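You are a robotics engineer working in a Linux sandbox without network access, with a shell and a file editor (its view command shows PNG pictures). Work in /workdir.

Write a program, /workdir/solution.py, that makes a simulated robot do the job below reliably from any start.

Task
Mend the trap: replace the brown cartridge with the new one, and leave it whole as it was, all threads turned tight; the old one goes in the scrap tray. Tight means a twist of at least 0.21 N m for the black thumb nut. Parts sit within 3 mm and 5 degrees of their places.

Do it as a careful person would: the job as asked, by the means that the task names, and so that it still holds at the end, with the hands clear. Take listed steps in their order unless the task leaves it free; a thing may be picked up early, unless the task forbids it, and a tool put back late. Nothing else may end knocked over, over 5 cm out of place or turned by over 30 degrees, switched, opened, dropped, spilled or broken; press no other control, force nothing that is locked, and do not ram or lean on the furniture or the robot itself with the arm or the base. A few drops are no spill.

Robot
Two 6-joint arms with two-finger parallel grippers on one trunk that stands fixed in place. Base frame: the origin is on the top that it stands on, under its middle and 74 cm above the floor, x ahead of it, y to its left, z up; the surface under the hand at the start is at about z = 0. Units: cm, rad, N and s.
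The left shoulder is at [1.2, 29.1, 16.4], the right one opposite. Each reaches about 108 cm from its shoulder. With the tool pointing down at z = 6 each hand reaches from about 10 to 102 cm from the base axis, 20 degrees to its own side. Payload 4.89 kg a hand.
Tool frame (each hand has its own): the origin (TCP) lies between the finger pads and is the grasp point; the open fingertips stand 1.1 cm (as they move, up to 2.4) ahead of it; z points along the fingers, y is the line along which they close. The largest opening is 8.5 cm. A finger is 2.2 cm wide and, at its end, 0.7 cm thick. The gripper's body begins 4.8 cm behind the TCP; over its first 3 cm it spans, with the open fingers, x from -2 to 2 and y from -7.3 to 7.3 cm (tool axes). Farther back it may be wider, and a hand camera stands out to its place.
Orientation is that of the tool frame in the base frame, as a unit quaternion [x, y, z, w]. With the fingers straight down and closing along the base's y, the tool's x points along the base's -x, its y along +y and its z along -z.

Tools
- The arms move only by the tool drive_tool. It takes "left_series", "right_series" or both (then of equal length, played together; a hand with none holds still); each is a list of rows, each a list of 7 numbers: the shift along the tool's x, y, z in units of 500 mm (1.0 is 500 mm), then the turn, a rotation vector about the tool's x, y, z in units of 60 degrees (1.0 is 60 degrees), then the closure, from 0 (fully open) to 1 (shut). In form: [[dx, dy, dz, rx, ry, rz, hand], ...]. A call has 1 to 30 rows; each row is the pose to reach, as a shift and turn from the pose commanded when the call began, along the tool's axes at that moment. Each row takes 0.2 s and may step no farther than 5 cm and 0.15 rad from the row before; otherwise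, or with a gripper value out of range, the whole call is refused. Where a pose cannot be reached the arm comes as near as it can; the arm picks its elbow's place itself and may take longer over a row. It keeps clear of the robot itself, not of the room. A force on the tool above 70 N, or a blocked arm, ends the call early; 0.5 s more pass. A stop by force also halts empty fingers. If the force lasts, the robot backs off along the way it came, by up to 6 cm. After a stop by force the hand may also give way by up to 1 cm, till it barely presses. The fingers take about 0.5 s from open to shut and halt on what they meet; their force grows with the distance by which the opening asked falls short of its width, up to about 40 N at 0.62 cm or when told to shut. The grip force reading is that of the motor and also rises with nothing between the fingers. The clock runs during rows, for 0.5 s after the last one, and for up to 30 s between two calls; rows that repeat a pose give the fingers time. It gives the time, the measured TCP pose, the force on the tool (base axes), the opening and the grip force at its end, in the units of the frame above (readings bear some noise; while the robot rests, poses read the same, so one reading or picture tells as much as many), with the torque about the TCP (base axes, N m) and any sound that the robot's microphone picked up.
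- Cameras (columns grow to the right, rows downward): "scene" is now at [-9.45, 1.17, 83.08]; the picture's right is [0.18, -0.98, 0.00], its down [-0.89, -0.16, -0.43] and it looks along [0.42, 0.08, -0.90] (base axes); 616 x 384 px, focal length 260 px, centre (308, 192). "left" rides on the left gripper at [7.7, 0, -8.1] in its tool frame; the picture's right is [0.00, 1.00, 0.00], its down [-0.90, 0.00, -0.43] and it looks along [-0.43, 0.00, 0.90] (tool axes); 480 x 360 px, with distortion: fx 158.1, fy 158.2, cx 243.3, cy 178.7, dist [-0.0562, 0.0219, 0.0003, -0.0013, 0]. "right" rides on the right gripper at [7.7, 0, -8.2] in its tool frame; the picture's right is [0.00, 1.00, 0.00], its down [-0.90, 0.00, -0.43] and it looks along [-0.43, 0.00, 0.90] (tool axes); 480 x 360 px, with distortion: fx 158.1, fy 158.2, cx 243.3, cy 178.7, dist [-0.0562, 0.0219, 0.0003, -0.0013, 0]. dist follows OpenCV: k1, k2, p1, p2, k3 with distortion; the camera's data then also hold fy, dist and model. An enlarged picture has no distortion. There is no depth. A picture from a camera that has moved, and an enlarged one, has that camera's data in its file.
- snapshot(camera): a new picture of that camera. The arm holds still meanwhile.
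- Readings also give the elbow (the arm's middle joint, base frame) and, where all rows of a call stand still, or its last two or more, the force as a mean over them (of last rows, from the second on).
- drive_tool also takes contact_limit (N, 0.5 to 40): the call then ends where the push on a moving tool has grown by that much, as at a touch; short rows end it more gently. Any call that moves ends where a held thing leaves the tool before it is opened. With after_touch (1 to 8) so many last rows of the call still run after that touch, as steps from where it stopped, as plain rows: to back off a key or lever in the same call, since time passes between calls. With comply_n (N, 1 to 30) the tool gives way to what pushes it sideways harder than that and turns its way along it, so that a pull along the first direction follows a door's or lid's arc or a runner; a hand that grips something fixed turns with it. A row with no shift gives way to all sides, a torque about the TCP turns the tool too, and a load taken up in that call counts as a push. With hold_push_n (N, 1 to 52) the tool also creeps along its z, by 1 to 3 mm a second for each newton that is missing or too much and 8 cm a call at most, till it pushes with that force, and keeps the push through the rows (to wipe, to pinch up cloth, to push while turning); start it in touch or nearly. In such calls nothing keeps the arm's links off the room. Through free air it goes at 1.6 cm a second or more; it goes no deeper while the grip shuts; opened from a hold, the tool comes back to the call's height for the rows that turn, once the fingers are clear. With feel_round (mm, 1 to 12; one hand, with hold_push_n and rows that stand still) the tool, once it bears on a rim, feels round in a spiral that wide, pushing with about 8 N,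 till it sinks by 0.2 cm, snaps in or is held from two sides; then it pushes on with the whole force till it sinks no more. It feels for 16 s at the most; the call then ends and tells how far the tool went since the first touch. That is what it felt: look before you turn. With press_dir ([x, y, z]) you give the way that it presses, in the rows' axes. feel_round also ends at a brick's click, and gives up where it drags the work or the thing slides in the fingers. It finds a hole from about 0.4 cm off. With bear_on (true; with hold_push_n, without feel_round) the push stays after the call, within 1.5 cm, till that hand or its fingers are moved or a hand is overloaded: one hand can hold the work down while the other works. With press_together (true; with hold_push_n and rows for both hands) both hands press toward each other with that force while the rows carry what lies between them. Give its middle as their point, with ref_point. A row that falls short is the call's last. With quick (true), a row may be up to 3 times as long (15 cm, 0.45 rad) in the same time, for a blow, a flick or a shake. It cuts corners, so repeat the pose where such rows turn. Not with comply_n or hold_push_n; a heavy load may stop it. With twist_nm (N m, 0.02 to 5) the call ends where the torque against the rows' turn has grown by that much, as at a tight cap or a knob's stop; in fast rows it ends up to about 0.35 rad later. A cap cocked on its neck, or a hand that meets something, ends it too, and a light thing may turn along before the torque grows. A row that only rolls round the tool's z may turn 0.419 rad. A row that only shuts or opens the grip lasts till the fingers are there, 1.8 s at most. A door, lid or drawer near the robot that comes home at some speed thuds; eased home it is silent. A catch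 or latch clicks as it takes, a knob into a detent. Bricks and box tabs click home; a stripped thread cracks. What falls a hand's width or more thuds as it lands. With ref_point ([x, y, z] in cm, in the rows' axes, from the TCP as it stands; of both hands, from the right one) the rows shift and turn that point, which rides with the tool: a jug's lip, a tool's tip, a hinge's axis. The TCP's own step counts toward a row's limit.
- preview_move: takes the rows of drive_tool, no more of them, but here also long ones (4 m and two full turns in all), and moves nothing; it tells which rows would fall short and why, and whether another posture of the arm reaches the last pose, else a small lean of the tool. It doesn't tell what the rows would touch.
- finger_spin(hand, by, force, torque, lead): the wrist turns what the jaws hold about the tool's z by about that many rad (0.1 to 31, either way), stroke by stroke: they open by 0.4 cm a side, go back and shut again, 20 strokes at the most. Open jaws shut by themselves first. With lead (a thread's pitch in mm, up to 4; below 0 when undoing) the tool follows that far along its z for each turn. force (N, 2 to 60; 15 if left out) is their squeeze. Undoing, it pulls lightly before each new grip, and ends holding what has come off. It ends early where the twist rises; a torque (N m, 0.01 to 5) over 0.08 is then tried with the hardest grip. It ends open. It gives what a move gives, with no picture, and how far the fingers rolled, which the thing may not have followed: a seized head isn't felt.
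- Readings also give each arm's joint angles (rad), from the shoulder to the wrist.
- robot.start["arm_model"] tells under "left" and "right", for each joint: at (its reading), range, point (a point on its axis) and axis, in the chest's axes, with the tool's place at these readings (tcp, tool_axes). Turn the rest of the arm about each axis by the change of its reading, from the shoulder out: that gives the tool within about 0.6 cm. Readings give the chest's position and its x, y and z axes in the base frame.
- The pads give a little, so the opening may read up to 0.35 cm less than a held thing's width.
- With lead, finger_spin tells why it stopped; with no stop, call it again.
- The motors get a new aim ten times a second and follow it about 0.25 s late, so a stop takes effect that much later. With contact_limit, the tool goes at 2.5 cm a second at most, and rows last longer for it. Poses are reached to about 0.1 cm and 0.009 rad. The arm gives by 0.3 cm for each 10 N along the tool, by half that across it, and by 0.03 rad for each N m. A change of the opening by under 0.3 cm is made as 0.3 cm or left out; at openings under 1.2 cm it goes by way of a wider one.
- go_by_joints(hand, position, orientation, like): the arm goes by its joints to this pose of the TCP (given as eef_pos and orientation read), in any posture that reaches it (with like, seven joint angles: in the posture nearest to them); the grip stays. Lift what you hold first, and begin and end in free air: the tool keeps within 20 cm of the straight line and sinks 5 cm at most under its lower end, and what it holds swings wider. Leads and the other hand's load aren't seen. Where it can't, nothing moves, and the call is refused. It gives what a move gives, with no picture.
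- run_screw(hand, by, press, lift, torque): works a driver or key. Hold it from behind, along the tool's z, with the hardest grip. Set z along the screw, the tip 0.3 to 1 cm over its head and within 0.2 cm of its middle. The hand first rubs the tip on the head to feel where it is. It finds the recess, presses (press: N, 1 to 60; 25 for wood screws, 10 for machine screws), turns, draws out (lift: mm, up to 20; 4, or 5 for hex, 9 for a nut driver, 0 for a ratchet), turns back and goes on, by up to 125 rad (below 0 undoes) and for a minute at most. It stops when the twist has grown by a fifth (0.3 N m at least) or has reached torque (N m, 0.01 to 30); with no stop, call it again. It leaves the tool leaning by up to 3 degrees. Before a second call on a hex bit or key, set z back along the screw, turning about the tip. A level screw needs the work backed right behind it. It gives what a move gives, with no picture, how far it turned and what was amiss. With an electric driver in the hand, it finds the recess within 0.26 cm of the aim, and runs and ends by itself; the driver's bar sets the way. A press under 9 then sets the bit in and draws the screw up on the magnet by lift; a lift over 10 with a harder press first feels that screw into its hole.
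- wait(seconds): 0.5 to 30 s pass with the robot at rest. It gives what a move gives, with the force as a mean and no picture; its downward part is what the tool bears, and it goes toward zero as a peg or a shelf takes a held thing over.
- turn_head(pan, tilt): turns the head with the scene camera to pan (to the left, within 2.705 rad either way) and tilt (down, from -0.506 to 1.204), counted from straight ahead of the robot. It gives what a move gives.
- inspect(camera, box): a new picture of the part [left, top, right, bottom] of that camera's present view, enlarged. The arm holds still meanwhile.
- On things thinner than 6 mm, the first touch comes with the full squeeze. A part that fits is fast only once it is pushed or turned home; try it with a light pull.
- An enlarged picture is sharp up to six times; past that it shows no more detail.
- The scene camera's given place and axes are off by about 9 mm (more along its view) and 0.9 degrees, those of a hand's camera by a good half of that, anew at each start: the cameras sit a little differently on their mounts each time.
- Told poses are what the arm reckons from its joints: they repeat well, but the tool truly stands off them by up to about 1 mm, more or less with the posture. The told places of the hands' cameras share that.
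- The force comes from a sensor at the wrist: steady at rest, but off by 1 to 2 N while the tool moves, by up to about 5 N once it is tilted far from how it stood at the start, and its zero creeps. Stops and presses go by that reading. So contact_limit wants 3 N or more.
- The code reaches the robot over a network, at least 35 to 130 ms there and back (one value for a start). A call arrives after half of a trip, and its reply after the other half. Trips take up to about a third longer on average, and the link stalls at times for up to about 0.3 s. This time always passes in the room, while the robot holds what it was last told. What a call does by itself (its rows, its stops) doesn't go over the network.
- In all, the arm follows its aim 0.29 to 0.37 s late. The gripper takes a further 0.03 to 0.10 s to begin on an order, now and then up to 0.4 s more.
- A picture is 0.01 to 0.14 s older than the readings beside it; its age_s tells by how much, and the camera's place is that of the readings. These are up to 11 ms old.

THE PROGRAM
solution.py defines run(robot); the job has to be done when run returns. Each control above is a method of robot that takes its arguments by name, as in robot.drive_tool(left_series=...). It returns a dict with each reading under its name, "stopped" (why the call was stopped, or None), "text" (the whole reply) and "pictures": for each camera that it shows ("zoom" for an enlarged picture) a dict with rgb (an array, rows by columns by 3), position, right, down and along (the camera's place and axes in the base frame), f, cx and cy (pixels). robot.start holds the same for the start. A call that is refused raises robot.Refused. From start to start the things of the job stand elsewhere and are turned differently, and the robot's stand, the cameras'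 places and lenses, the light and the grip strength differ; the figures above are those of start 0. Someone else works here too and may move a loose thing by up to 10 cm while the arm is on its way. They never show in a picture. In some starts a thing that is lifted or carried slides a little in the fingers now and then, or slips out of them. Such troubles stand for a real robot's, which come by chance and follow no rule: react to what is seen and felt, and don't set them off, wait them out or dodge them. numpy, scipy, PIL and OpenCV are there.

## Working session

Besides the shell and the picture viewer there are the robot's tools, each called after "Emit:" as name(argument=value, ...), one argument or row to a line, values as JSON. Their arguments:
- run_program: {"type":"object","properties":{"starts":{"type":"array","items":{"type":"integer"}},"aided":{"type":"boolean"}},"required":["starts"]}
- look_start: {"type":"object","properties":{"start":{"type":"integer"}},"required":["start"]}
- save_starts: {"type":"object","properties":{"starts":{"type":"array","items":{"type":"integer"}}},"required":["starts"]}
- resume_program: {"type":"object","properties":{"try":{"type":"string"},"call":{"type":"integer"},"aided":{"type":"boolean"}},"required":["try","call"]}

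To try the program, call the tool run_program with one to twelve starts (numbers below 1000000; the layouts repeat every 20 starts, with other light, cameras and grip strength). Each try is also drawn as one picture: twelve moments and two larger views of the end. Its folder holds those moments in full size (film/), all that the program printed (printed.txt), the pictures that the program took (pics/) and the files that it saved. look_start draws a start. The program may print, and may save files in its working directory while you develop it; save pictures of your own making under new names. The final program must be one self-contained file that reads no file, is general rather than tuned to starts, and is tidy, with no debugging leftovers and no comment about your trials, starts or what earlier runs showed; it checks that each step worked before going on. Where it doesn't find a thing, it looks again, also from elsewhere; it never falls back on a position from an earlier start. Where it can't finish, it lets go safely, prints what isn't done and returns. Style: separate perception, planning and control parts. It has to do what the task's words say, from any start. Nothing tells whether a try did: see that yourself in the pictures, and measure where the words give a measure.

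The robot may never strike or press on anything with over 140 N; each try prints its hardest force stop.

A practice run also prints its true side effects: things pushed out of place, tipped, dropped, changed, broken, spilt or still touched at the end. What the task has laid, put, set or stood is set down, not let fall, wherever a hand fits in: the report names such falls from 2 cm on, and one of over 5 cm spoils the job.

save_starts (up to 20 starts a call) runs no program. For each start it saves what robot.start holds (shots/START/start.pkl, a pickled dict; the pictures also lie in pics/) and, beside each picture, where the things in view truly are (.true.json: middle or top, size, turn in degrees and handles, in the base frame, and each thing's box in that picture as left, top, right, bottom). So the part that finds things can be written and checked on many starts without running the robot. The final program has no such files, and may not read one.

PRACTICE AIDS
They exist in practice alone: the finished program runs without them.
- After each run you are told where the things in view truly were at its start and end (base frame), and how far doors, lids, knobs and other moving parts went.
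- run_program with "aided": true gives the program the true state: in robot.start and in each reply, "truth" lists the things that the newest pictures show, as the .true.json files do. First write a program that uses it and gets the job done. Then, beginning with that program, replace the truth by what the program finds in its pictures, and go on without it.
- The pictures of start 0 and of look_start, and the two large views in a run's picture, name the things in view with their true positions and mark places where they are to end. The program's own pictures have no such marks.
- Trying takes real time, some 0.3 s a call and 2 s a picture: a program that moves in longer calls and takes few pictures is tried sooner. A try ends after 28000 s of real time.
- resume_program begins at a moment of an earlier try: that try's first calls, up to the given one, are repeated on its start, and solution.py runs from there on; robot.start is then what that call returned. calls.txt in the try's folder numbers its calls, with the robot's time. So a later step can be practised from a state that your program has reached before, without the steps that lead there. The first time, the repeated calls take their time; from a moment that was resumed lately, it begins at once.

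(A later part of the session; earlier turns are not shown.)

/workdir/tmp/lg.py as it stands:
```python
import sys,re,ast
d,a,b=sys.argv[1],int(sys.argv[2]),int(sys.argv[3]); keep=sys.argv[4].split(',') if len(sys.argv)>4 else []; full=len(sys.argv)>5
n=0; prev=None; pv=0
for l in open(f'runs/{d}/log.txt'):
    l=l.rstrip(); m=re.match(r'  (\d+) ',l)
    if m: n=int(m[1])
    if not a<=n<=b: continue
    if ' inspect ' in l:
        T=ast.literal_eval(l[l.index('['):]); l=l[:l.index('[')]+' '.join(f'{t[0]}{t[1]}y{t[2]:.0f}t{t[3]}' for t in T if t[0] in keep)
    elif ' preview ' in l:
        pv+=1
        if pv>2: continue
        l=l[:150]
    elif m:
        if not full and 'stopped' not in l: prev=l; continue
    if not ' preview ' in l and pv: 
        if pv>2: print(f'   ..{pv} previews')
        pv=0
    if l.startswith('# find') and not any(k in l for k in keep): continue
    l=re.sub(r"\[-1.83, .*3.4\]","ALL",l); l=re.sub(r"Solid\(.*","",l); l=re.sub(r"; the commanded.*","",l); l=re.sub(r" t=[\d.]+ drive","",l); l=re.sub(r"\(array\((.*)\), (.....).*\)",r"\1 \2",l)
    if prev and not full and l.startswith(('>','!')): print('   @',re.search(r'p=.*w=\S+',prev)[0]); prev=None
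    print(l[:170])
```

```bash
cd /workdir; grep -n "parking_spot\|SETBACK" runs/028_start69/log.txt | head -12 | cut -c1-200; python3 tmp/lg.py 028_start69 225 300 hood | head -70
```

```text
47:= parking_spot thumb nut -> (array([23.49810972, 12.97261427,  2.55      ]), -1.5707963267948966)
121:= parking_spot thumb nut -> (array([31.49810972,  9.97261427,  2.55      ]), 0.0)
191:= parking_spot clamp bar -> (array([ 23.49810972, -15.02738573,   2.55      ]), 0.0)
219:= parking_spot hood -> (array([12.49810972,  8.97261427,  6.        ]), -1.5707963267948966)
365:! SETBACK the hand cannot get at the hood
405:! SETBACK the hand cannot get at the hood
442:! SETBACK the hand cannot get at the hood
479:! SETBACK the hand cannot get at the hood
517:! SETBACK the hand cannot get at the hood
554:! SETBACK the hand cannot get at the hood
591:! SETBACK the hand cannot get at the hood
628:! SETBACK the hand cannot get at the hood
  225 3 {'hold_push_n': 10, 'feel_round': 4} p=[23.36, 0.03, 8.49] j7=-0.68 w=4.0 F=[-0.23, -0.48, 7.69] Tz=0.0 ['the right tool went since the first touch: [-0.12, 0.06,
= pull [-0.35, -0.0, 0.0] -> 8.48
= pull [0.35, 0.0, -0.0] -> 5.71
  238 11 {'contact_limit': 5} p=[23.48, 0.02, 11.2] j7=-0.69 w=0.0 F=[-0.5, -0.6, 1.0] Tz=0.01 ["stopped in row 10 (right hand): the force on the tool changed by as much 
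= height_at [23.5, -0.03, 0.0] 8.8 -> 8.8
   @ p=[23.46, -0.01, 12.71] j7=-0.69 w=0.0
> fit hood
> insert hood 1.57 3.3
> take_upright hood
> fetch hood
= choose hood  -> [12.5, 9.0, 6.0] -1.57 w7.5 r0
  245 inspect right hood[12.5, 9.0, 3.5]y90t0
   @ p=[12.55, 9.0, 20.96] j7=2.75 w=7.56
> refresh
# find hood 75 0.55 [12.54, 9.06, 3.5] z[0.0, 0.0, 1.0] err 0.08 tilt 0 0.1s
# find hood 4589 0.55 [12.54, 9.07, 3.5] z[0.0, 0.0, 1.0] err 0.08 tilt 0 0.9s
# find hood 75 0.55 [12.54, 9.06, 3.5] z[0.0, 0.0, 1.0] err 0.08 tilt 0 0.1s
# find hood 4589 0.55 [12.54, 9.07, 3.5] z[0.0, 0.0, 1.0] err 0.08 tilt 0 1.0s
  248 inspect right hood[9.3, 16.6, 3.5]y89t0
# find hood 75 0.14 [11.82, 10.98, 2.9] z[0.6, -0.8, 0.0] err 6.17 tilt 0 0.1s
= choose hood  -> [12.5, 9.1, 6.0] -1.57 w7.5 r0
  253 inspect right hood[9.3, 16.6, 3.5]y89t0
   @ p=[12.52, 9.03, 20.93] j7=2.75 w=7.56
> refresh
# find hood 75 0.12 [11.64, 10.44, 2.9] z[0.6, -0.8, 0.0] err 6.59 tilt 0 0.1s
# find hood 4597 0.59 [9.35, 16.67, 3.5] z[0.0, 0.0, 1.0] err 0.08 tilt 0 1.0s
# find hood 75 0.12 [11.64, 10.44, 2.9] z[0.6, -0.8, 0.0] err 6.59 tilt 0 0.1s
# find hood 4597 0.59 [9.35, 16.67, 3.5] z[0.0, 0.0, 1.0] err 0.08 tilt 0 1.0s
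  254 preview right hand would fall short: row 2, 3, 4, 5, 6, 7, 8, 9, 10, 11, 12, 13, 14 (row 2: the arm would meet the other arm; short by 2.6 cm an
  255 preview right hand would fall short: row 2, 3, 4, 5, 6, 7, 8, 9, 10, 11, 12, 13, 14 (row 2: the arm would meet the other arm; short by 2.8 cm an
   ..24 previews
= choose hood  -> None
! SETBACK the hand cannot get at the hood
> recover
   @ p=[12.54, 9.05, 21.03] j7=2.75 w=7.56
> fit hood
> insert hood 1.57 3.3
> take_upright hood
> search hood
  280 preview right hand would fall short: row 5, 6, 7, 8, 9, 10, 11, 12, 13, 14, 15, 16, 17, 18 (row 5: the arm would meet the other arm; short by 0.
  285 inspect right hood[9.3, 16.6, 3.5]y89t0
# find hood 75 0.74 [9.35, 16.6, 3.5] z[0.0, 0.0, 1.0] err 0.05 tilt 0 0.1s
   @ p=[16.42, 8.29, 26.0] j7=-1.34 w=7.56
> fetch hood
  286 preview right hand would fall short: row 2, 3, 4, 5, 6, 7, 8, 9, 10, 11, 12, 13, 14 (row 2: the arm would meet the other arm; short by 2.1 cm an
  287 preview right hand would fall short: row 2, 3, 4, 5, 6, 7, 8, 9, 10, 11, 12, 13, 14 (row 2: the arm would meet the other arm; short by 2.1 cm an
```

```bash
cd /workdir; grep -n "parking_spot\|SETBACK" runs/028_start71/log.txt | head -8 | cut -c1-200; python3 tmp/lg.py 028_start71 245 300 bar | head -50; cat src/d_plan.py
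```

```text
48:= parking_spot thumb nut -> (array([17.5131775, -8.9860426,  2.55     ]), -1.5707963267948966)
119:= parking_spot thumb nut -> (array([29.5131775, -8.9860426,  2.55     ]), -1.5707963267948966)
192:= parking_spot clamp bar -> (array([11.5131775, 13.0139574,  2.55     ]), 1.5707963267948966)
219:= parking_spot hood -> (array([34.5131775,  4.0139574,  6.       ]), 0.7853981633974483)
383:! SETBACK the hand cannot get at the clamp bar
423:! SETBACK the hand cannot get at the clamp bar
461:! SETBACK the hand cannot get at the clamp bar
499:! SETBACK the hand cannot get at the clamp bar
  249 11 {'contact_limit': 5} p=[23.53, 5.0, 12.63] j7=-0.63 w=0.0 F=[-0.1, 0.3, 0.4] Tz=0.01 ["stopped in row 10 (right hand): the force on the tool changed by as much a
= height_at [23.51, 5.01, 0.0] 10.3 -> 10.23
   @ p=[23.53, 4.96, 14.12] j7=-0.63 w=0.0
> fit clamp bar
> insert clamp bar 1.57 10.3
> take_upright clamp bar
> fetch clamp bar
= choose clamp bar  -> [11.5, 13.1, 2.5] 1.57 w4.1 r0
  255 inspect right bar[11.5, 13.1, 0.6]y-90t0
   @ p=[11.46, 13.08, 21.0] j7=-0.34 w=4.12
> refresh
# find clamp bar 75 0.74 [11.56, 13.04, 0.6] z[0.0, 0.0, 1.0] err 0.09 tilt 0 0.1s
# find clamp bar 75 0.74 [11.56, 13.04, 0.6] z[0.0, 0.0, 1.0] err 0.09 tilt 0 0.1s
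  258 inspect right bar[7.1, 19.9, 0.6]y-106t0
# find clamp bar 75 0.0  0.1s
= choose clamp bar  -> [11.6, 13.0, 2.6] 1.57 w4.1 r0
  263 inspect right bar[7.1, 19.9, 0.6]y-106t0
   @ p=[11.57, 13.03, 20.98] j7=-0.35 w=4.12
> refresh
# find clamp bar 75 0.0  0.1s
# find clamp bar 4794 0.65 [7.09, 19.87, 0.6] z[0.0, 0.0, 1.0] err 0.04 tilt 0 0.9s
# find clamp bar 75 0.0  0.1s
# find clamp bar 4794 0.65 [7.09, 19.87, 0.6] z[0.0, 0.0, 1.0] err 0.04 tilt 0 0.9s
  264 preview right hand would fall short: row 2, 3, 4, 5, 6, 7, 8, 9, 10, 11, 12, 13, 14 (row 2: the arm would meet the other arm; short by 7.1 cm an
  265 preview right hand would fall short: row 2, 3, 4, 5, 6, 7, 8, 9, 10, 11, 12, 13, 14 (row 2: the arm would meet the other arm; short by 4.0 cm an
   ..24 previews
= choose clamp bar  -> None
! SETBACK the hand cannot get at the clamp bar
> recover
   @ p=[11.57, 13.03, 20.98] j7=-0.35 w=4.12
> fit clamp bar
> insert clamp bar 1.57 10.3
> take_upright clamp bar
> search clamp bar
  289 preview right hand would fall short: row 2, 3, 4, 5, 6, 7, 8, 9, 10, 11, 12, 13, 14 (row 2: the arm would meet the other arm; short by 5.9 cm an
  294 inspect right bar[7.1, 19.9, 0.6]y-106t0
# find clamp bar 75 0.59 [7.14, 19.92, 0.6] z[0.0, 0.0, 1.0] err 0.04 tilt 0 0.1s
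# find clamp bar 7413 0.59 [7.14, 19.92, 0.6] z[0.0, 0.0, 1.0] err 0.04 tilt 0 1.2s
   @ p=[15.25, 12.47, 25.95] j7=-1.35 w=4.12
> fetch clamp bar
  295 preview right hand would fall short: row 2, 3, 4, 5, 6, 7, 8, 9, 10, 11, 12, 13, 14, 15 (row 2: the arm would meet the other arm; short by 1.5 c
  296 preview right hand would fall short: row 2, 3, 4, 5, 6, 7, 8, 9, 10, 11, 12, 13, 14, 15 (row 2: the arm would meet the other arm; short by 0.5 c


# ======================================================================================
# Planning
# ======================================================================================

TIP = 2.4            # the fingertips stand at most this far ahead of the grasp point
SHOULDER, WRIST_RADIUS = np.array([1.2, -29.1, 16.4]), 5.5
YAWS = np.radians(np.arange(-105, 196, 15))
LEANS = np.radians([-33.0, 43.0])    # far enough apart to tip a part; the first brings the camera down


def tool_axes(yaw, lean=0.0):
    """The tool's axes: fingers down, leant about the line along which they close, then turned."""
    return spin(yaw) @ turn_about(1, np.pi + lean)


def hand_blocks(opening):
    """The hand as boxes in the tool frame, each as its (low, high) along x, y and z."""
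    blocks = [((-2.0, 2.0), (-7.3, 7.3), (-12.0, -4.8)),
              ((-4.5, 4.5), (-4.5, 4.5), (-18.0, -7.8)),
              ((2.0, 10.0), (-2.5, 2.5), (-12.0, -6.0)),
              ((-6.0, 6.0), (-6.0, 6.0), (-24.0, -18.0))]
    for side in (-1, 1):
        for half, thickness, z in ((1.1, 0.8, (0.5, TIP)), (1.3, 1.6, (-1.3, 0.5)), (2.0, 3.0, (-4.8, -1.3))):
            blocks.append(((-half, half), sorted((side * opening / 2, side * (opening / 2 + thickness))), z))
    return np.array(blocks)


def finger_solids(position, axes, opening):
    """The fingers and their knuckles, which hide part of the hand camera's view."""
    blocks = hand_blocks(opening)
    return [Solid(np.ptp(block, axis=1) / 2, False, position + axes @ block.mean(axis=1), axes)
            for block in (blocks[0], *blocks[4:])]


def wrist_joints(position, axes):
    """The middles of the right wrist's three housings, which reach out toward the shoulder."""
    outer = position - 24.2 * axes[:, 2]
    across = spin(heading(outer - SHOULDER))[:, 1]
    inward = np.cross(across, axes[:, 2])
    inner = outer + 10.0 * inward / np.linalg.norm(inward)
    return outer, inner, inner - 12.7 * across


def skin(blocks):
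    """Points about 1 cm apart through the blocks."""
    grids = [np.meshgrid(*(np.linspace(low, high, int(np.ceil(high - low)) + 1) for low, high in block))
             for block in blocks]
    return np.vstack([np.stack(grid, axis=-1).reshape(-1, 3) for grid in grids])


class Room:
    """How high things stand over the bench, on a grid, and how much space that leaves the hand."""
    CELL, LEVEL, TALLEST = 0.5, 1.0, 27.0

    def __init__(self, corner, heights):
        self.corner, self.heights = corner, heights
        self._gaps = {}

    @classmethod
    def from_bare(cls, points, bare):
        """What is not bare bench counts as the higher the farther it reaches from bare bench."""
        stride = round(cls.CELL / (points[1, 0, 0] - points[0, 0, 0]))
        depth = ndimage.distance_transform_edt(~bare[::stride, ::stride]) * cls.CELL
        return cls(points[0, 0, :2], np.where(depth > 0, np.minimum(3 + 1.5 * depth, cls.TALLEST), 0))

    def including(self, solids, tray=None):
        heights = self.heights.copy()
        for solid in solids:
            heights = np.maximum(heights, self._footprint(solid, -1) * solid.top)
        if tray is not None:
            heights = np.maximum(heights, self._footprint(tray, 2) * TRAY_RIM)
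        return Room(self.corner, heights)

    def _footprint(self, solid, line):
        cells = (solid.corners()[:, :2] - self.corner) / self.CELL
        hull = cv2.convexHull(np.int32(np.round(cells[:, ::-1])))
        return cv2.drawContours(np.zeros(self.heights.shape, np.uint8), [hull], 0, 1, line)

    def gap(self, points, level):
        """The level distance from the points to whatever stands higher than the level."""
        if level not in self._gaps:
            taken = np.pad(self.heights > level, 1, constant_values=level < self.TALLEST)
            free = ndimage.distance_transform_edt(~taken) - ndimage.distance_transform_edt(taken)
            self._gaps[level] = free[1:-1, 1:-1] * self.CELL if taken.any() else self.heights * 0 + 99
        cells = np.clip(np.round((points[..., :2] - self.corner) / self.CELL).astype(int),
                        0, np.array(self.heights.shape) - 1)
        return self._gaps[level][cells[..., 0], cells[..., 1]]

    def clearance(self, positions, yaw, opening, lean=0.0):
        """The least level gap round the hand at these positions, all of one height."""
        positions = np.atleast_2d(positions)
        points = skin(hand_blocks(opening)) @ tool_axes(yaw, lean).T
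        levels = np.maximum(np.floor((points[:, 2] + positions[0, 2] - 0.3) / self.LEVEL), 0) * self.LEVEL
        columns, lowest = np.round(points[:, :2]), np.argsort(levels)
        lowest = lowest[np.unique(columns[lowest], axis=0, return_index=True)[1]]
        points, levels = points[lowest], levels[lowest]
        return np.min([self.gap(positions[:, None] + points[levels == level], level).min(axis=1)
                       for level in np.unique(levels)], axis=0)

    def lets_lean(self, position, yaw, lean):
        """Whether the wrist, which comes down as the hand leans, stays clear."""
        return all(joint[2] > WRIST_RADIUS + 4 and self.gap(joint, np.floor(joint[2] - WRIST_RADIUS)) > WRIST_RADIUS
                   for joint in wrist_joints(position, tool_axes(yaw, lean)))


def aligned_yaws(direction, period=np.pi):
    """The hand's yaws at which its x lies along a level direction."""
    options = direction + period * np.arange(-4, 5)
    return options[(options > YAWS[0] - 0.3) & (options < YAWS[-1] + 0.1)]


def heading(vector):
    return float(np.arctan2(vector[1], vector[0]))


def stroke_start(now, low, high, former):
    """The yaw within a range at which to grip: a whole number of half turns from the former grip
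    if there is such a yaw, and otherwise the nearest to the present one."""
    options = [] if former is None else former + np.pi * np.arange(-3, 4)
    return float(min([yaw for yaw in options if low - 0.05 < yaw < high + 0.05],
                     key=lambda yaw: abs(yaw - now), default=np.clip(now, low, high)))


def resting_places(bench, supports, place, reach):
    """Points round a place on which a part may rest: on bare bench, or on top of a support."""
    points = level_grid(reach, 0.3)
    points = points[np.linalg.norm(points, axis=1) <= reach] + at(place, 0)
    free = np.ones(len(points), bool) if bench is None else bench.gap(points, 0.0) > -1.5
    for support in supports:
        over = support.spans(points)
        points[over, 2], free = support.top, free | over
    return points[free]


def grasp_point(kind, solid):
    """Where to take a part from above."""
    hang = kind.hang if solid.upright else TIP + max(0.15, solid.centre[2] - solid.foot - 1.2)
    return at(solid.centre, solid.foot + hang)


def opening_for(solid, yaw=0.0, play=PLAY):
    return min(2 * solid.extent(spin(yaw)[:, 1]) + play, FULL_OPENING)


@dataclass
class Grip:
    """A pose of the upright hand round a part; the higher its rank, the more of a makeshift it is."""
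    position: np.ndarray
    yaw: float
    opening: float
    rank: int = 0

    def distance(self, other):
        return apart(self.position, other.position) + 4 * abs(self.yaw - other.yaw) + abs(self.rank - other.rank)


def grips(kind, solid):
    """The ways of taking a part: across its middle or else by its ends, the jaws wide or just open."""
    middle, axis = grasp_point(kind, solid), solid.length_axis
    plain = [(middle, yaw) for yaw in (YAWS if axis is None else aligned_yaws(heading(axis)))]
    if kind is BAR:
        endwise = [(middle + side * STUD_OFFSET * axis, yaw) for _, yaw in plain for side in (-1, 1)]
    else:
        endwise = [] if axis is None else [(middle, yaw) for yaw in aligned_yaws(heading(axis) + np.pi / 2)]
    return [Grip(position, float(yaw), opening_for(solid, yaw, play), rank)
            for rank, (poses, play) in enumerate(product((plain, endwise), (PLAY, LEAST_PLAY)))
            for position, yaw in poses]


def ranked_grips(room, options, failed, now, former):
    """The grips by merit: room for the hand first, of which there is less near a grip that has failed,
    then their rank, then a short turn from the present yaw. The yaw at which the part was set down is
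    preferred, so that it is not turned."""
    def merit(grip):
        gap = min(room.clearance(grip.position, grip.yaw, grip.opening)[0], 3.0)
        gap -= sum(max(4.0 - grip.distance(other), 0) for other in failed)
        same = former is not None and abs(grip.yaw - former) < 0.13 and gap > 0.5
        return (-grip.rank if gap > 0.3 else -np.inf), gap - 0.15 * abs(grip.yaw - now) + 4 * same
    return sorted(options, key=merit, reverse=True)


def to_be_tipped(held):
    """Whether a part is a cylinder that is not upright, and is held so that a lean of the hand tips it."""
    return held.round and not held.upright and abs(held.axes[1, 2]) < 0.5


def tipping_grip(solid, yaw):
    """How to tip a cylinder a quarter turn toward upright: where and at which lean to grip it, at
    which lean to set it down again, and how it then settles about the grasp point, at yaw 0."""
    first, second = LEANS[::-1] if solid.axes[:, 2] @ spin(yaw)[:, 0] > 0.5 else LEANS
    turn, quarter = (turn_about(1, angle) @ spin(-yaw)
                     for angle in (second - first, np.copysign(np.pi / 2, second)))
    # The fingertips point into the corner between the face that is down and the one that will be.
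    ups = np.array([UP, quarter.T @ UP])
    corner = -sum(solid.extent(up) * up for up in ups)
    tips = corner + (0.15 + 1.1 * np.abs([np.sin(first), np.cos(first)])) @ ups
    along = tool_axes(yaw, first)[:, 2]
    offset = tips - (TIP + max(tips @ along - 1.2, 0)) * along
    settled = Solid(solid.half, True, turn @ (corner - offset) - quarter @ corner, quarter @ solid.axes)
    return solid.centre + offset, first, second, settled


def finger_room(kind, spot, yaw):
    """The piece of bench that a part and the open fingers take up when it is set down."""
    return box(kind.half[0] + 0.5, kind.opening / 2 + 2.0, 0.0, 1.0, spot, yaw)


def slanted_poses(held, lean, spot, yaw):
    """The leant (position, yaw, lean) of the hand at a spot: to set down a part that is gripped
    aslant, or to grip aslant one that is yet to be tipped."""
    if lean:
        return [(spot, yaw, lean)]
    if to_be_tipped(held):
        grip, first, _, _ = tipping_grip(held.placed(spot, yaw), yaw)
        return [(grip, yaw, first)]
    return []


def parking_spots(room, booked, kind, held, lean, near):
    """Poses (position, yaw) for setting a part down on bare bench that is not booked, the best first.
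    held is the part's pose about the grasp point of a hand at this lean and at yaw 0."""
    floor, origin = room.including(booked), -held.foot * UP
    spots = level_grid(32.0, 1.0) + at(near, origin[2])
    spots = spots[floor.gap(spots, 0.0) > kind.half[1] + 1.0]
    cost = np.linalg.norm(spots - near, axis=1) / 12
    yaws = YAWS[1:-1] if slanted_poses(held, lean, origin, 0.0) else YAWS[1::3]
    ranked = []
    for yaw in yaws if len(spots) else ():
        margins = [floor.gap(spots[:, None] + held.placed(origin, yaw).corners(), 0.0).min(axis=1) - 0.5]
        margins += [room.clearance(spots - origin + position, yaw, opening_for(held), slant)
                    for position, _, slant in [(origin, yaw, 0.0), *slanted_poses(held, lean, origin, yaw)]]
        margin = np.min(margins, axis=0)
        ranked += [(price, spot, float(yaw)) for price, spot, room_left
                   in zip(cost - np.minimum(margin, 2.5), spots, margin) if room_left > 0.7]
    chosen = []
    for _, spot, yaw in sorted(ranked, key=lambda entry: entry[0]):
        if (all(apart(spot, other) > 2.5 or abs(yaw - other_yaw) > 0.7 for other, other_yaw in chosen)
                and all(room.lets_lean(*pose) for pose in slanted_poses(held, lean, spot, yaw))):
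            chosen.append((spot, yaw))
            yield spot, yaw
```

```bash
cd /workdir; sed -n '/def approach/,/def knock_flat/p' src/f_job.py
```

```text
    def approach(self, part):
        """Get the hand just above a part that lies about, looking again on the way in case it has
        been moved. Returns the grip for it, or nothing if it is not to be seen or got at."""
        hand, kind = self.hand, part.kind
        for _ in range(5):
            place, grip = part.solid.centre, self.choose(part, grips(kind, part.solid))
            if grip is None:
                return None
            hand.jaws(grip.opening)
            self.travel(grip.position, grip.yaw, OVERVIEW)
            view = self.eyes.from_hand(place, 14.0)
            self.refresh(view)
            seen = self.sight(part, view, place, 12.0)
            if apart(part.place, place) > 1.0:
                continue
            if hand.lower(part.solid.top + 6.0, slow=0):
                self.failed_grips.append(grip)
            elif self.sight(part, self.eyes.from_hand(part.place, max(kind.half) + 3.0), part.place, 1.5):
                exact = min(grips(kind, part.solid), key=grip.distance)
                if exact.distance(grip) < 1.5 and abs(exact.opening - grip.opening) < 0.1:
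                    return exact
            elif not seen:
                return None
        return None

    def fetch(self, part):
        grip = self.approach(part)
        if grip is None:
            part.forget(part.place)
            raise Setback(f"the hand cannot get at the {part.kind.name}")
        if grip.yaw != self.hand.yaw:
            self.hand.move(None, grip.yaw)
        self.failed_grips.append(grip)
        self.pick(part, part.solid, grip.position)
        self.failed_grips.clear()

    def release(self, position, yaw):
        """Lower the carried part until it rests, and let go of it."""
        hand, part = self.hand, self.carried
        self.travel(position, yaw, OVERVIEW if part.lean else None)
        if part.lean:
            hand.move(lean=part.lean)
        hand.lower(position[2] - 1.2)
        if hand.position[2] > position[2] + part.kind.slide:
            self.bench = self.bench.including([part.held.placed(hand.position, yaw)])
            raise Setback(f"something lies where the {part.kind.name} should go")
        hand.jaws(opening_for(part.held))
        solid, yaw = part.held.placed(at(hand.aim, position[2]), hand.yaw), None if part.lean else hand.yaw
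        part.forget(solid.centre)
        part.solid, part.yaw = solid, yaw

    def grip_aslant(self, part):
        """Take the cylinder between the open fingers so that a quarter turn of the hand tips it."""
        hand = self.hand
        grip, first, second, held = tipping_grip(part.solid, hand.yaw)
        part.forget(part.place)
        hand.move(at(hand.aim, max(hand.aim[2], grip[2]) + 1.0))
        hand.move(at(grip, hand.aim[2]), lean=first)
        if hand.lower(grip[2], limit=5) or not hand.grip(part.kind.width):
            raise Setback(f"the fingers did not get hold of the {part.kind.name}")
        part.held, part.lean = held, second
        self.travel(grip, hand.yaw, OVERVIEW)

    def knock_flat(self, part):
```

```bash
cd /workdir; wc -l src/*; cat src/a_model.py src/d_plan.py
```

```text
  250 src/a_model.py
  255 src/b_see.py
  192 src/c_parts.py
  242 src/d_plan.py
  213 src/e_ctl.py
  704 src/f_job.py
 1856 total
"""Mend the trap: swap the brown cartridge for the new one and screw the trap tight again.

The program has five parts: the shapes of the things, perception, planning, control and the job.
Lengths are in cm, angles in rad, forces in N and twists in N m.
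"""
from dataclasses import dataclass
from itertools import islice, product

import cv2
import numpy as np
from scipy import ndimage
from scipy.optimize import least_squares
from scipy.spatial.transform import Rotation

# ======================================================================================
# Shapes
# ======================================================================================

UP = np.array([0.0, 0.0, 1.0])
FULL_OPENING = 8.5
PLAY, LEAST_PLAY = 1.7, 0.7     # how much wider than a part the jaws open, and in a tight spot


def spin(yaw):
    """The rotation matrix of a turn about the vertical."""
    c, s = np.cos(yaw), np.sin(yaw)
    return np.array([[c, -s, 0.0], [s, c, 0.0], [0.0, 0.0, 1.0]])


def turn_about(axis, angle):
    return Rotation.from_rotvec(angle * np.eye(3)[axis]).as_matrix()


def at(point, z):
    """The point moved up or down to the height z."""
    return np.array([point[0], point[1], z], float)


def apart(a, b):
    """The level distance between two points."""
    return float(np.hypot(a[0] - b[0], a[1] - b[1]))


def wrap(angle, period=2 * np.pi):
    return (angle + period / 2) % period - period / 2


@dataclass
class Solid:
    """A box, or a cylinder about its own z, with its place in the base frame."""
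    half: np.ndarray
    round: bool
    centre: np.ndarray
    axes: np.ndarray

    @property
    def upright(self):
        return self.axes[2, 2] > 0.9

    @property
    def lying(self):
        return abs(self.axes[2, 2]) < 0.1

    @property
    def top(self):
        return self.centre[2] + self.extent(UP)

    @property
    def foot(self):
        return self.centre[2] - self.extent(UP)

    @property
    def length_axis(self):
        """The direction of a lying cylinder's axis or of a box's length; a standing cylinder has none."""
        if not self.round:
            return self.axes[:, 0]
        return self.axes[:, 2] if self.lying else None

    def extent(self, direction):
        """How far it reaches from its centre in a direction."""
        x, y, z = np.abs(direction @ self.axes) * self.half
        return (np.hypot(x, y) if self.round else x + y) + z

    def spans(self, points):
        """Which points lie over or under this level box."""
        return (np.abs((points - self.centre) @ self.axes)[..., :2] < self.half[:2]).all(axis=-1)

    def runs_into(self, other):
        """Whether the other solid reaches well into this one."""
        steps = np.linspace(-0.6, 0.6, 7)
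        inner = self.to_base(np.stack(np.meshgrid(steps, steps, steps), axis=-1) * self.half)
        x, y, z = np.abs((inner - other.centre) @ other.axes / other.half).T
        return bool(np.any(np.maximum(np.hypot(x, y) if other.round else np.maximum(x, y), z) < 1))

    def moved(self, shift=(0, 0, 0), yaw=0.0):
        """Shifted, and turned about its own middle."""
        return Solid(self.half, self.round, self.centre + shift, spin(yaw) @ self.axes)

    def placed(self, origin, yaw):
        """Carried along with its frame, which is turned and then put at the origin."""
        return Solid(self.half, self.round, spin(yaw) @ self.centre + origin, spin(yaw) @ self.axes)

    def piece(self, radius, low, high):
        """The cylinder about the same axis between two heights above this one's foot end."""
        middle = self.to_base(((low + high) / 2 - self.half[2]) * UP)
        return Solid(np.array([radius, radius, (high - low) / 2]), True, middle, self.axes)

    def to_base(self, points):
        return points @ self.axes.T + self.centre

    def corners(self):
        """Points whose convex hull is the solid."""
        if self.round:
            a = np.linspace(0, 2 * np.pi, 24, endpoint=False)
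            flat = np.c_[np.cos(a), np.sin(a)]
        else:
            flat = np.array([[1, 1], [1, -1], [-1, -1], [-1, 1]])
        ends = [np.c_[flat, np.full(len(flat), z)] for z in (-1, 1)]
        return self.to_base(np.vstack(ends) * self.half)

    def edges(self, eye, spacing=0.25):
        """Points on the edges seen from the eye, the edges' directions there (both in the
        solid's own axes), and which of the points lie on its outline."""
        eye = (eye - self.centre) @ self.axes
        runs = self._round_edges(eye, spacing) if self.round else self._box_edges(eye, spacing)
        return (np.vstack([p for p, _, _ in runs]),
                np.vstack([np.broadcast_to(d, p.shape) for p, d, _ in runs]),
                np.concatenate([np.broadcast_to(o, len(p)) for p, _, o in runs]))

    def _round_edges(self, eye, spacing):
        radius, height = self.half[0], self.half[2]
        a = np.linspace(0, 2 * np.pi, int(2 * np.pi * radius / spacing), endpoint=False)
        out, along = np.c_[np.cos(a), np.sin(a), 0 * a], np.c_[-np.sin(a), np.cos(a), 0 * a]
        side_seen = out @ eye > radius
        runs = []
        for end in (-1, 1):
            end_seen = end * eye[2] > height
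            seen = side_seen | end_seen
            runs.append((radius * out[seen] + end * height * UP, along[seen],
                         (side_seen != end_seen)[seen]))
        distance = np.hypot(eye[0], eye[1])
        if distance > radius:
            steps = np.arange(spacing - height, height - spacing / 2, spacing)
            for side in (-1, 1):
                a = np.arctan2(eye[1], eye[0]) + side * np.arccos(radius / distance)
                runs.append((radius * spin(a)[:, 0] + np.outer(steps, UP), UP, True))
        return runs

    def _box_edges(self, eye, spacing):
        runs, unit = [], np.eye(3)
        for k in range(3):
            i, j = (k + 1) % 3, (k + 2) % 3
            count = max(1, int(2 * self.half[k] / spacing) - 1)
            steps = np.linspace(-self.half[k], self.half[k], count + 2)[1:-1]
            for si, sj in ((1, 1), (1, -1), (-1, 1), (-1, -1)):
                first, second = si * eye[i] > self.half[i], sj * eye[j] > self.half[j]
                if first or second:
                    middle = si * self.half[i] * unit[i] + sj * self.half[j] * unit[j]
                    runs.append((middle + np.outer(steps, unit[k]), unit[k], first != second))
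        return runs


def box(half_x, half_y, foot, top, place=(0, 0), yaw=0.0):
    return Solid(np.array([half_x, half_y, (top - foot) / 2]), False,
                 at(place, (foot + top) / 2), spin(yaw))


def drum(radius, foot, top, place=(0, 0)):
    return Solid(np.array([radius, radius, (top - foot) / 2]), True,
                 at(place, (foot + top) / 2), np.eye(3))


@dataclass(frozen=True)
class Kind:
    """A kind of loose part: its size, where it sits on the trap and how it is gripped."""
    name: str
    half: tuple      # half sizes, standing upright
    round: bool
    seat: float      # height of its foot on the trap
    hang: float      # how far its foot hangs under the grasp point

    @property
    def height(self):
        return 2 * self.half[2]

    @property
    def width(self):
        return 2 * self.half[1]

    @property
    def opening(self):
        return self.width + PLAY

    @property
    def slide(self):
        """How far it may slide down in the fingers and still be held."""
        return max(1.5, self.half[2])

    def standing(self, place, foot=0.0, yaw=0.0):
        return Solid(np.array(self.half), self.round, at(place, foot + self.half[2]), spin(yaw))

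    def rest_poses(self):
        """The ways in which it can come to rest at the origin, upright first."""
        half, quarter = np.array(self.half), np.pi / 2
        turns = ([(0, 0.0), (0, np.pi), (1, quarter), (1, -quarter)] if self.round else [(0, 0.0), (0, quarter)])
        return [Solid(half, self.round, np.abs(axes[2]) @ half * UP, axes)
                for axes in (turn_about(*turn) for turn in turns)]


NUT = Kind("thumb nut", (1.45, 1.45, 0.9), True, 11.5, 2.55)
BAR = Kind("clamp bar", (5.8, 1.2, 0.6), False, 10.3, 2.55)
HOOD = Kind("hood", (2.9, 2.9, 3.5), True, 3.3, 6.0)
OLD = Kind("brown cartridge", (2.0, 2.0, 2.75), True, 3.3, 5.0)
NEW = Kind("new cartridge", (2.0, 2.0, 2.75), True, 3.3, 5.0)

STUD_OFFSET, STUD_TOP = 4.4, 12.8
THREAD_PITCH, THREAD_START = 0.125, 12.2    # a nut's foot is this high where the thread begins
TRAP_TOP = NUT.seat + NUT.height
NUT_HEAD, NUT_COLLAR = (1.45, 0.55, 1.8), (0.9, 0.0, 0.55)    # radius, from and to which height
BORE, BAR_HOLE = 0.9, 0.5                   # radii of the holes in a cartridge's foot and in the bar
HOOD_BAND = (2.9, 1.15)                     # radius and height of the blue band
RIBS = 24                                   # round a cartridge
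TRAY_HALF, TRAY_FLOOR, TRAY_RIM = (8.5, 6.5), 0.4, 4.0


@dataclass
class Trap:
    """The trap's middle on the bench, and the direction of the line through its studs."""
    place: np.ndarray
    yaw: float

    def stud(self, side):
        return self.place + side * STUD_OFFSET * spin(self.yaw)[:, 0]

    def base(self):
        """Plate, ports and body."""
        return [box(8.6, 5.05, 0.0, 0.3, self.place, self.yaw),
                box(8.9, 1.7, 0.3, 3.9, self.place, self.yaw),
                box(5.62, 4.46, 0.3, 3.9, self.place, self.yaw)]

    def posts(self):
        """The studs, and the spigot that takes the cartridge."""
        return [drum(0.4, 3.9, STUD_TOP, self.stud(side)) for side in (-1, 1)] + [drum(0.7, 3.9, 5.0, self.place)]

    def whole(self):
        """The solids of the whole trap from the bottom up; the fourth encloses the hood."""
        return self.base() + [drum(3.3, 3.9, BAR.seat, self.place).moved(yaw=self.yaw),
                              BAR.standing(self.place, BAR.seat, self.yaw),
                              NUT.standing(self.stud(-1), NUT.seat, self.yaw),
                              NUT.standing(self.stud(1), NUT.seat, self.yaw)]


# ======================================================================================
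# Planning
# ======================================================================================

TIP = 2.4            # the fingertips stand at most this far ahead of the grasp point
SHOULDER, WRIST_RADIUS = np.array([1.2, -29.1, 16.4]), 5.5
YAWS = np.radians(np.arange(-105, 196, 15))
LEANS = np.radians([-33.0, 43.0])    # far enough apart to tip a part; the first brings the camera down


def tool_axes(yaw, lean=0.0):
    """The tool's axes: fingers down, leant about the line along which they close, then turned."""
    return spin(yaw) @ turn_about(1, np.pi + lean)


def hand_blocks(opening):
    """The hand as boxes in the tool frame, each as its (low, high) along x, y and z."""
    blocks = [((-2.0, 2.0), (-7.3, 7.3), (-12.0, -4.8)),
              ((-4.5, 4.5), (-4.5, 4.5), (-18.0, -7.8)),
              ((2.0, 10.0), (-2.5, 2.5), (-12.0, -6.0)),
              ((-6.0, 6.0), (-6.0, 6.0), (-24.0, -18.0))]
    for side in (-1, 1):
        for half, thickness, z in ((1.1, 0.8, (0.5, TIP)), (1.3, 1.6, (-1.3, 0.5)), (2.0, 3.0, (-4.8, -1.3))):
            blocks.append(((-half, half), sorted((side * opening / 2, side * (opening / 2 + thickness))), z))
    return np.array(blocks)


def finger_solids(position, axes, opening):
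    """The fingers and their knuckles, which hide part of the hand camera's view."""
    blocks = hand_blocks(opening)
    return [Solid(np.ptp(block, axis=1) / 2, False, position + axes @ block.mean(axis=1), axes)
            for block in (blocks[0], *blocks[4:])]


def wrist_joints(position, axes):
    """The middles of the right wrist's three housings, which reach out toward the shoulder."""
    outer = position - 24.2 * axes[:, 2]
    across = spin(heading(outer - SHOULDER))[:, 1]
    inward = np.cross(across, axes[:, 2])
    inner = outer + 10.0 * inward / np.linalg.norm(inward)
    return outer, inner, inner - 12.7 * across


def skin(blocks):
    """Points about 1 cm apart through the blocks."""
    grids = [np.meshgrid(*(np.linspace(low, high, int(np.ceil(high - low)) + 1) for low, high in block))
             for block in blocks]
    return np.vstack([np.stack(grid, axis=-1).reshape(-1, 3) for grid in grids])


class Room:
    """How high things stand over the bench, on a grid, and how much space that leaves the hand."""
    CELL, LEVEL, TALLEST = 0.5, 1.0, 27.0

    def __init__(self, corner, heights):
        self.corner, self.heights = corner, heights
        self._gaps = {}

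    @classmethod
    def from_bare(cls, points, bare):
        """What is not bare bench counts as the higher the farther it reaches from bare bench."""
        stride = round(cls.CELL / (points[1, 0, 0] - points[0, 0, 0]))
        depth = ndimage.distance_transform_edt(~bare[::stride, ::stride]) * cls.CELL
        return cls(points[0, 0, :2], np.where(depth > 0, np.minimum(3 + 1.5 * depth, cls.TALLEST), 0))

    def including(self, solids, tray=None):
        heights = self.heights.copy()
        for solid in solids:
            heights = np.maximum(heights, self._footprint(solid, -1) * solid.top)
        if tray is not None:
            heights = np.maximum(heights, self._footprint(tray, 2) * TRAY_RIM)
        return Room(self.corner, heights)

    def _footprint(self, solid, line):
        cells = (solid.corners()[:, :2] - self.corner) / self.CELL
        hull = cv2.convexHull(np.int32(np.round(cells[:, ::-1])))
        return cv2.drawContours(np.zeros(self.heights.shape, np.uint8), [hull], 0, 1, line)

    def gap(self, points, level):
        """The level distance from the points to whatever stands higher than the level."""
        if level not in self._gaps:
            taken = np.pad(self.heights > level, 1, constant_values=level < self.TALLEST)
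            free = ndimage.distance_transform_edt(~taken) - ndimage.distance_transform_edt(taken)
            self._gaps[level] = free[1:-1, 1:-1] * self.CELL if taken.any() else self.heights * 0 + 99
        cells = np.clip(np.round((points[..., :2] - self.corner) / self.CELL).astype(int),
                        0, np.array(self.heights.shape) - 1)
        return self._gaps[level][cells[..., 0], cells[..., 1]]

    def clearance(self, positions, yaw, opening, lean=0.0):
        """The least level gap round the hand at these positions, all of one height."""
        positions = np.atleast_2d(positions)
        points = skin(hand_blocks(opening)) @ tool_axes(yaw, lean).T
        levels = np.maximum(np.floor((points[:, 2] + positions[0, 2] - 0.3) / self.LEVEL), 0) * self.LEVEL
        columns, lowest = np.round(points[:, :2]), np.argsort(levels)
        lowest = lowest[np.unique(columns[lowest], axis=0, return_index=True)[1]]
        points, levels = points[lowest], levels[lowest]
        return np.min([self.gap(positions[:, None] + points[levels == level], level).min(axis=1)
                       for level in np.unique(levels)], axis=0)

    def lets_lean(self, position, yaw, lean):
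        """Whether the wrist, which comes down as the hand leans, stays clear."""
        return all(joint[2] > WRIST_RADIUS + 4 and self.gap(joint, np.floor(joint[2] - WRIST_RADIUS)) > WRIST_RADIUS
                   for joint in wrist_joints(position, tool_axes(yaw, lean)))


def aligned_yaws(direction, period=np.pi):
    """The hand's yaws at which its x lies along a level direction."""
    options = direction + period * np.arange(-4, 5)
    return options[(options > YAWS[0] - 0.3) & (options < YAWS[-1] + 0.1)]


def heading(vector):
    return float(np.arctan2(vector[1], vector[0]))


def stroke_start(now, low, high, former):
    """The yaw within a range at which to grip: a whole number of half turns from the former grip
    if there is such a yaw, and otherwise the nearest to the present one."""
    options = [] if former is None else former + np.pi * np.arange(-3, 4)
    return float(min([yaw for yaw in options if low - 0.05 < yaw < high + 0.05],
                     key=lambda yaw: abs(yaw - now), default=np.clip(now, low, high)))


def resting_places(bench, supports, place, reach):
    """Points round a place on which a part may rest: on bare bench, or on top of a support."""
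    points = level_grid(reach, 0.3)
    points = points[np.linalg.norm(points, axis=1) <= reach] + at(place, 0)
    free = np.ones(len(points), bool) if bench is None else bench.gap(points, 0.0) > -1.5
    for support in supports:
        over = support.spans(points)
        points[over, 2], free = support.top, free | over
    return points[free]


def grasp_point(kind, solid):
    """Where to take a part from above."""
    hang = kind.hang if solid.upright else TIP + max(0.15, solid.centre[2] - solid.foot - 1.2)
    return at(solid.centre, solid.foot + hang)


def opening_for(solid, yaw=0.0, play=PLAY):
    return min(2 * solid.extent(spin(yaw)[:, 1]) + play, FULL_OPENING)


@dataclass
class Grip:
    """A pose of the upright hand round a part; the higher its rank, the more of a makeshift it is."""
    position: np.ndarray
    yaw: float
    opening: float
    rank: int = 0

    def distance(self, other):
        return apart(self.position, other.position) + 4 * abs(self.yaw - other.yaw) + abs(self.rank - other.rank)


def grips(kind, solid):
    """The ways of taking a part: across its middle or else by its ends, the jaws wide or just open."""
    middle, axis = grasp_point(kind, solid), solid.length_axis
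    plain = [(middle, yaw) for yaw in (YAWS if axis is None else aligned_yaws(heading(axis)))]
    if kind is BAR:
        endwise = [(middle + side * STUD_OFFSET * axis, yaw) for _, yaw in plain for side in (-1, 1)]
    else:
        endwise = [] if axis is None else [(middle, yaw) for yaw in aligned_yaws(heading(axis) + np.pi / 2)]
    return [Grip(position, float(yaw), opening_for(solid, yaw, play), rank)
            for rank, (poses, play) in enumerate(product((plain, endwise), (PLAY, LEAST_PLAY)))
            for position, yaw in poses]


def ranked_grips(room, options, failed, now, former):
    """The grips by merit: room for the hand first, of which there is less near a grip that has failed,
    then their rank, then a short turn from the present yaw. The yaw at which the part was set down is
    preferred, so that it is not turned."""
    def merit(grip):
        gap = min(room.clearance(grip.position, grip.yaw, grip.opening)[0], 3.0)
        gap -= sum(max(4.0 - grip.distance(other), 0) for other in failed)
        same = former is not None and abs(grip.yaw - former) < 0.13 and gap > 0.5
        return (-grip.rank if gap > 0.3 else -np.inf), gap - 0.15 * abs(grip.yaw - now) + 4 * same
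    return sorted(options, key=merit, reverse=True)


def to_be_tipped(held):
    """Whether a part is a cylinder that is not upright, and is held so that a lean of the hand tips it."""
    return held.round and not held.upright and abs(held.axes[1, 2]) < 0.5


def tipping_grip(solid, yaw):
    """How to tip a cylinder a quarter turn toward upright: where and at which lean to grip it, at
    which lean to set it down again, and how it then settles about the grasp point, at yaw 0."""
    first, second = LEANS[::-1] if solid.axes[:, 2] @ spin(yaw)[:, 0] > 0.5 else LEANS
    turn, quarter = (turn_about(1, angle) @ spin(-yaw)
                     for angle in (second - first, np.copysign(np.pi / 2, second)))
    # The fingertips point into the corner between the face that is down and the one that will be.
    ups = np.array([UP, quarter.T @ UP])
    corner = -sum(solid.extent(up) * up for up in ups)
    tips = corner + (0.15 + 1.1 * np.abs([np.sin(first), np.cos(first)])) @ ups
    along = tool_axes(yaw, first)[:, 2]
    offset = tips - (TIP + max(tips @ along - 1.2, 0)) * along
    settled = Solid(solid.half, True, turn @ (corner - offset) - quarter @ corner, quarter @ solid.axes)
    return solid.centre + offset, first, second, settled


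def finger_room(kind, spot, yaw):
    """The piece of bench that a part and the open fingers take up when it is set down."""
    return box(kind.half[0] + 0.5, kind.opening / 2 + 2.0, 0.0, 1.0, spot, yaw)


def slanted_poses(held, lean, spot, yaw):
    """The leant (position, yaw, lean) of the hand at a spot: to set down a part that is gripped
    aslant, or to grip aslant one that is yet to be tipped."""
    if lean:
        return [(spot, yaw, lean)]
    if to_be_tipped(held):
        grip, first, _, _ = tipping_grip(held.placed(spot, yaw), yaw)
        return [(grip, yaw, first)]
    return []


def parking_spots(room, booked, kind, held, lean, near):
    """Poses (position, yaw) for setting a part down on bare bench that is not booked, the best first.
    held is the part's pose about the grasp point of a hand at this lean and at yaw 0."""
    floor, origin = room.including(booked), -held.foot * UP
    spots = level_grid(32.0, 1.0) + at(near, origin[2])
    spots = spots[floor.gap(spots, 0.0) > kind.half[1] + 1.0]
    cost = np.linalg.norm(spots - near, axis=1) / 12
    yaws = YAWS[1:-1] if slanted_poses(held, lean, origin, 0.0) else YAWS[1::3]
    ranked = []
    for yaw in yaws if len(spots) else ():
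        margins = [floor.gap(spots[:, None] + held.placed(origin, yaw).corners(), 0.0).min(axis=1) - 0.5]
        margins += [room.clearance(spots - origin + position, yaw, opening_for(held), slant)
                    for position, _, slant in [(origin, yaw, 0.0), *slanted_poses(held, lean, origin, yaw)]]
        margin = np.min(margins, axis=0)
        ranked += [(price, spot, float(yaw)) for price, spot, room_left
                   in zip(cost - np.minimum(margin, 2.5), spots, margin) if room_left > 0.7]
    chosen = []
    for _, spot, yaw in sorted(ranked, key=lambda entry: entry[0]):
        if (all(apart(spot, other) > 2.5 or abs(yaw - other_yaw) > 0.7 for other, other_yaw in chosen)
                and all(room.lets_lean(*pose) for pose in slanted_poses(held, lean, spot, yaw))):
            chosen.append((spot, yaw))
            yield spot, yaw
```

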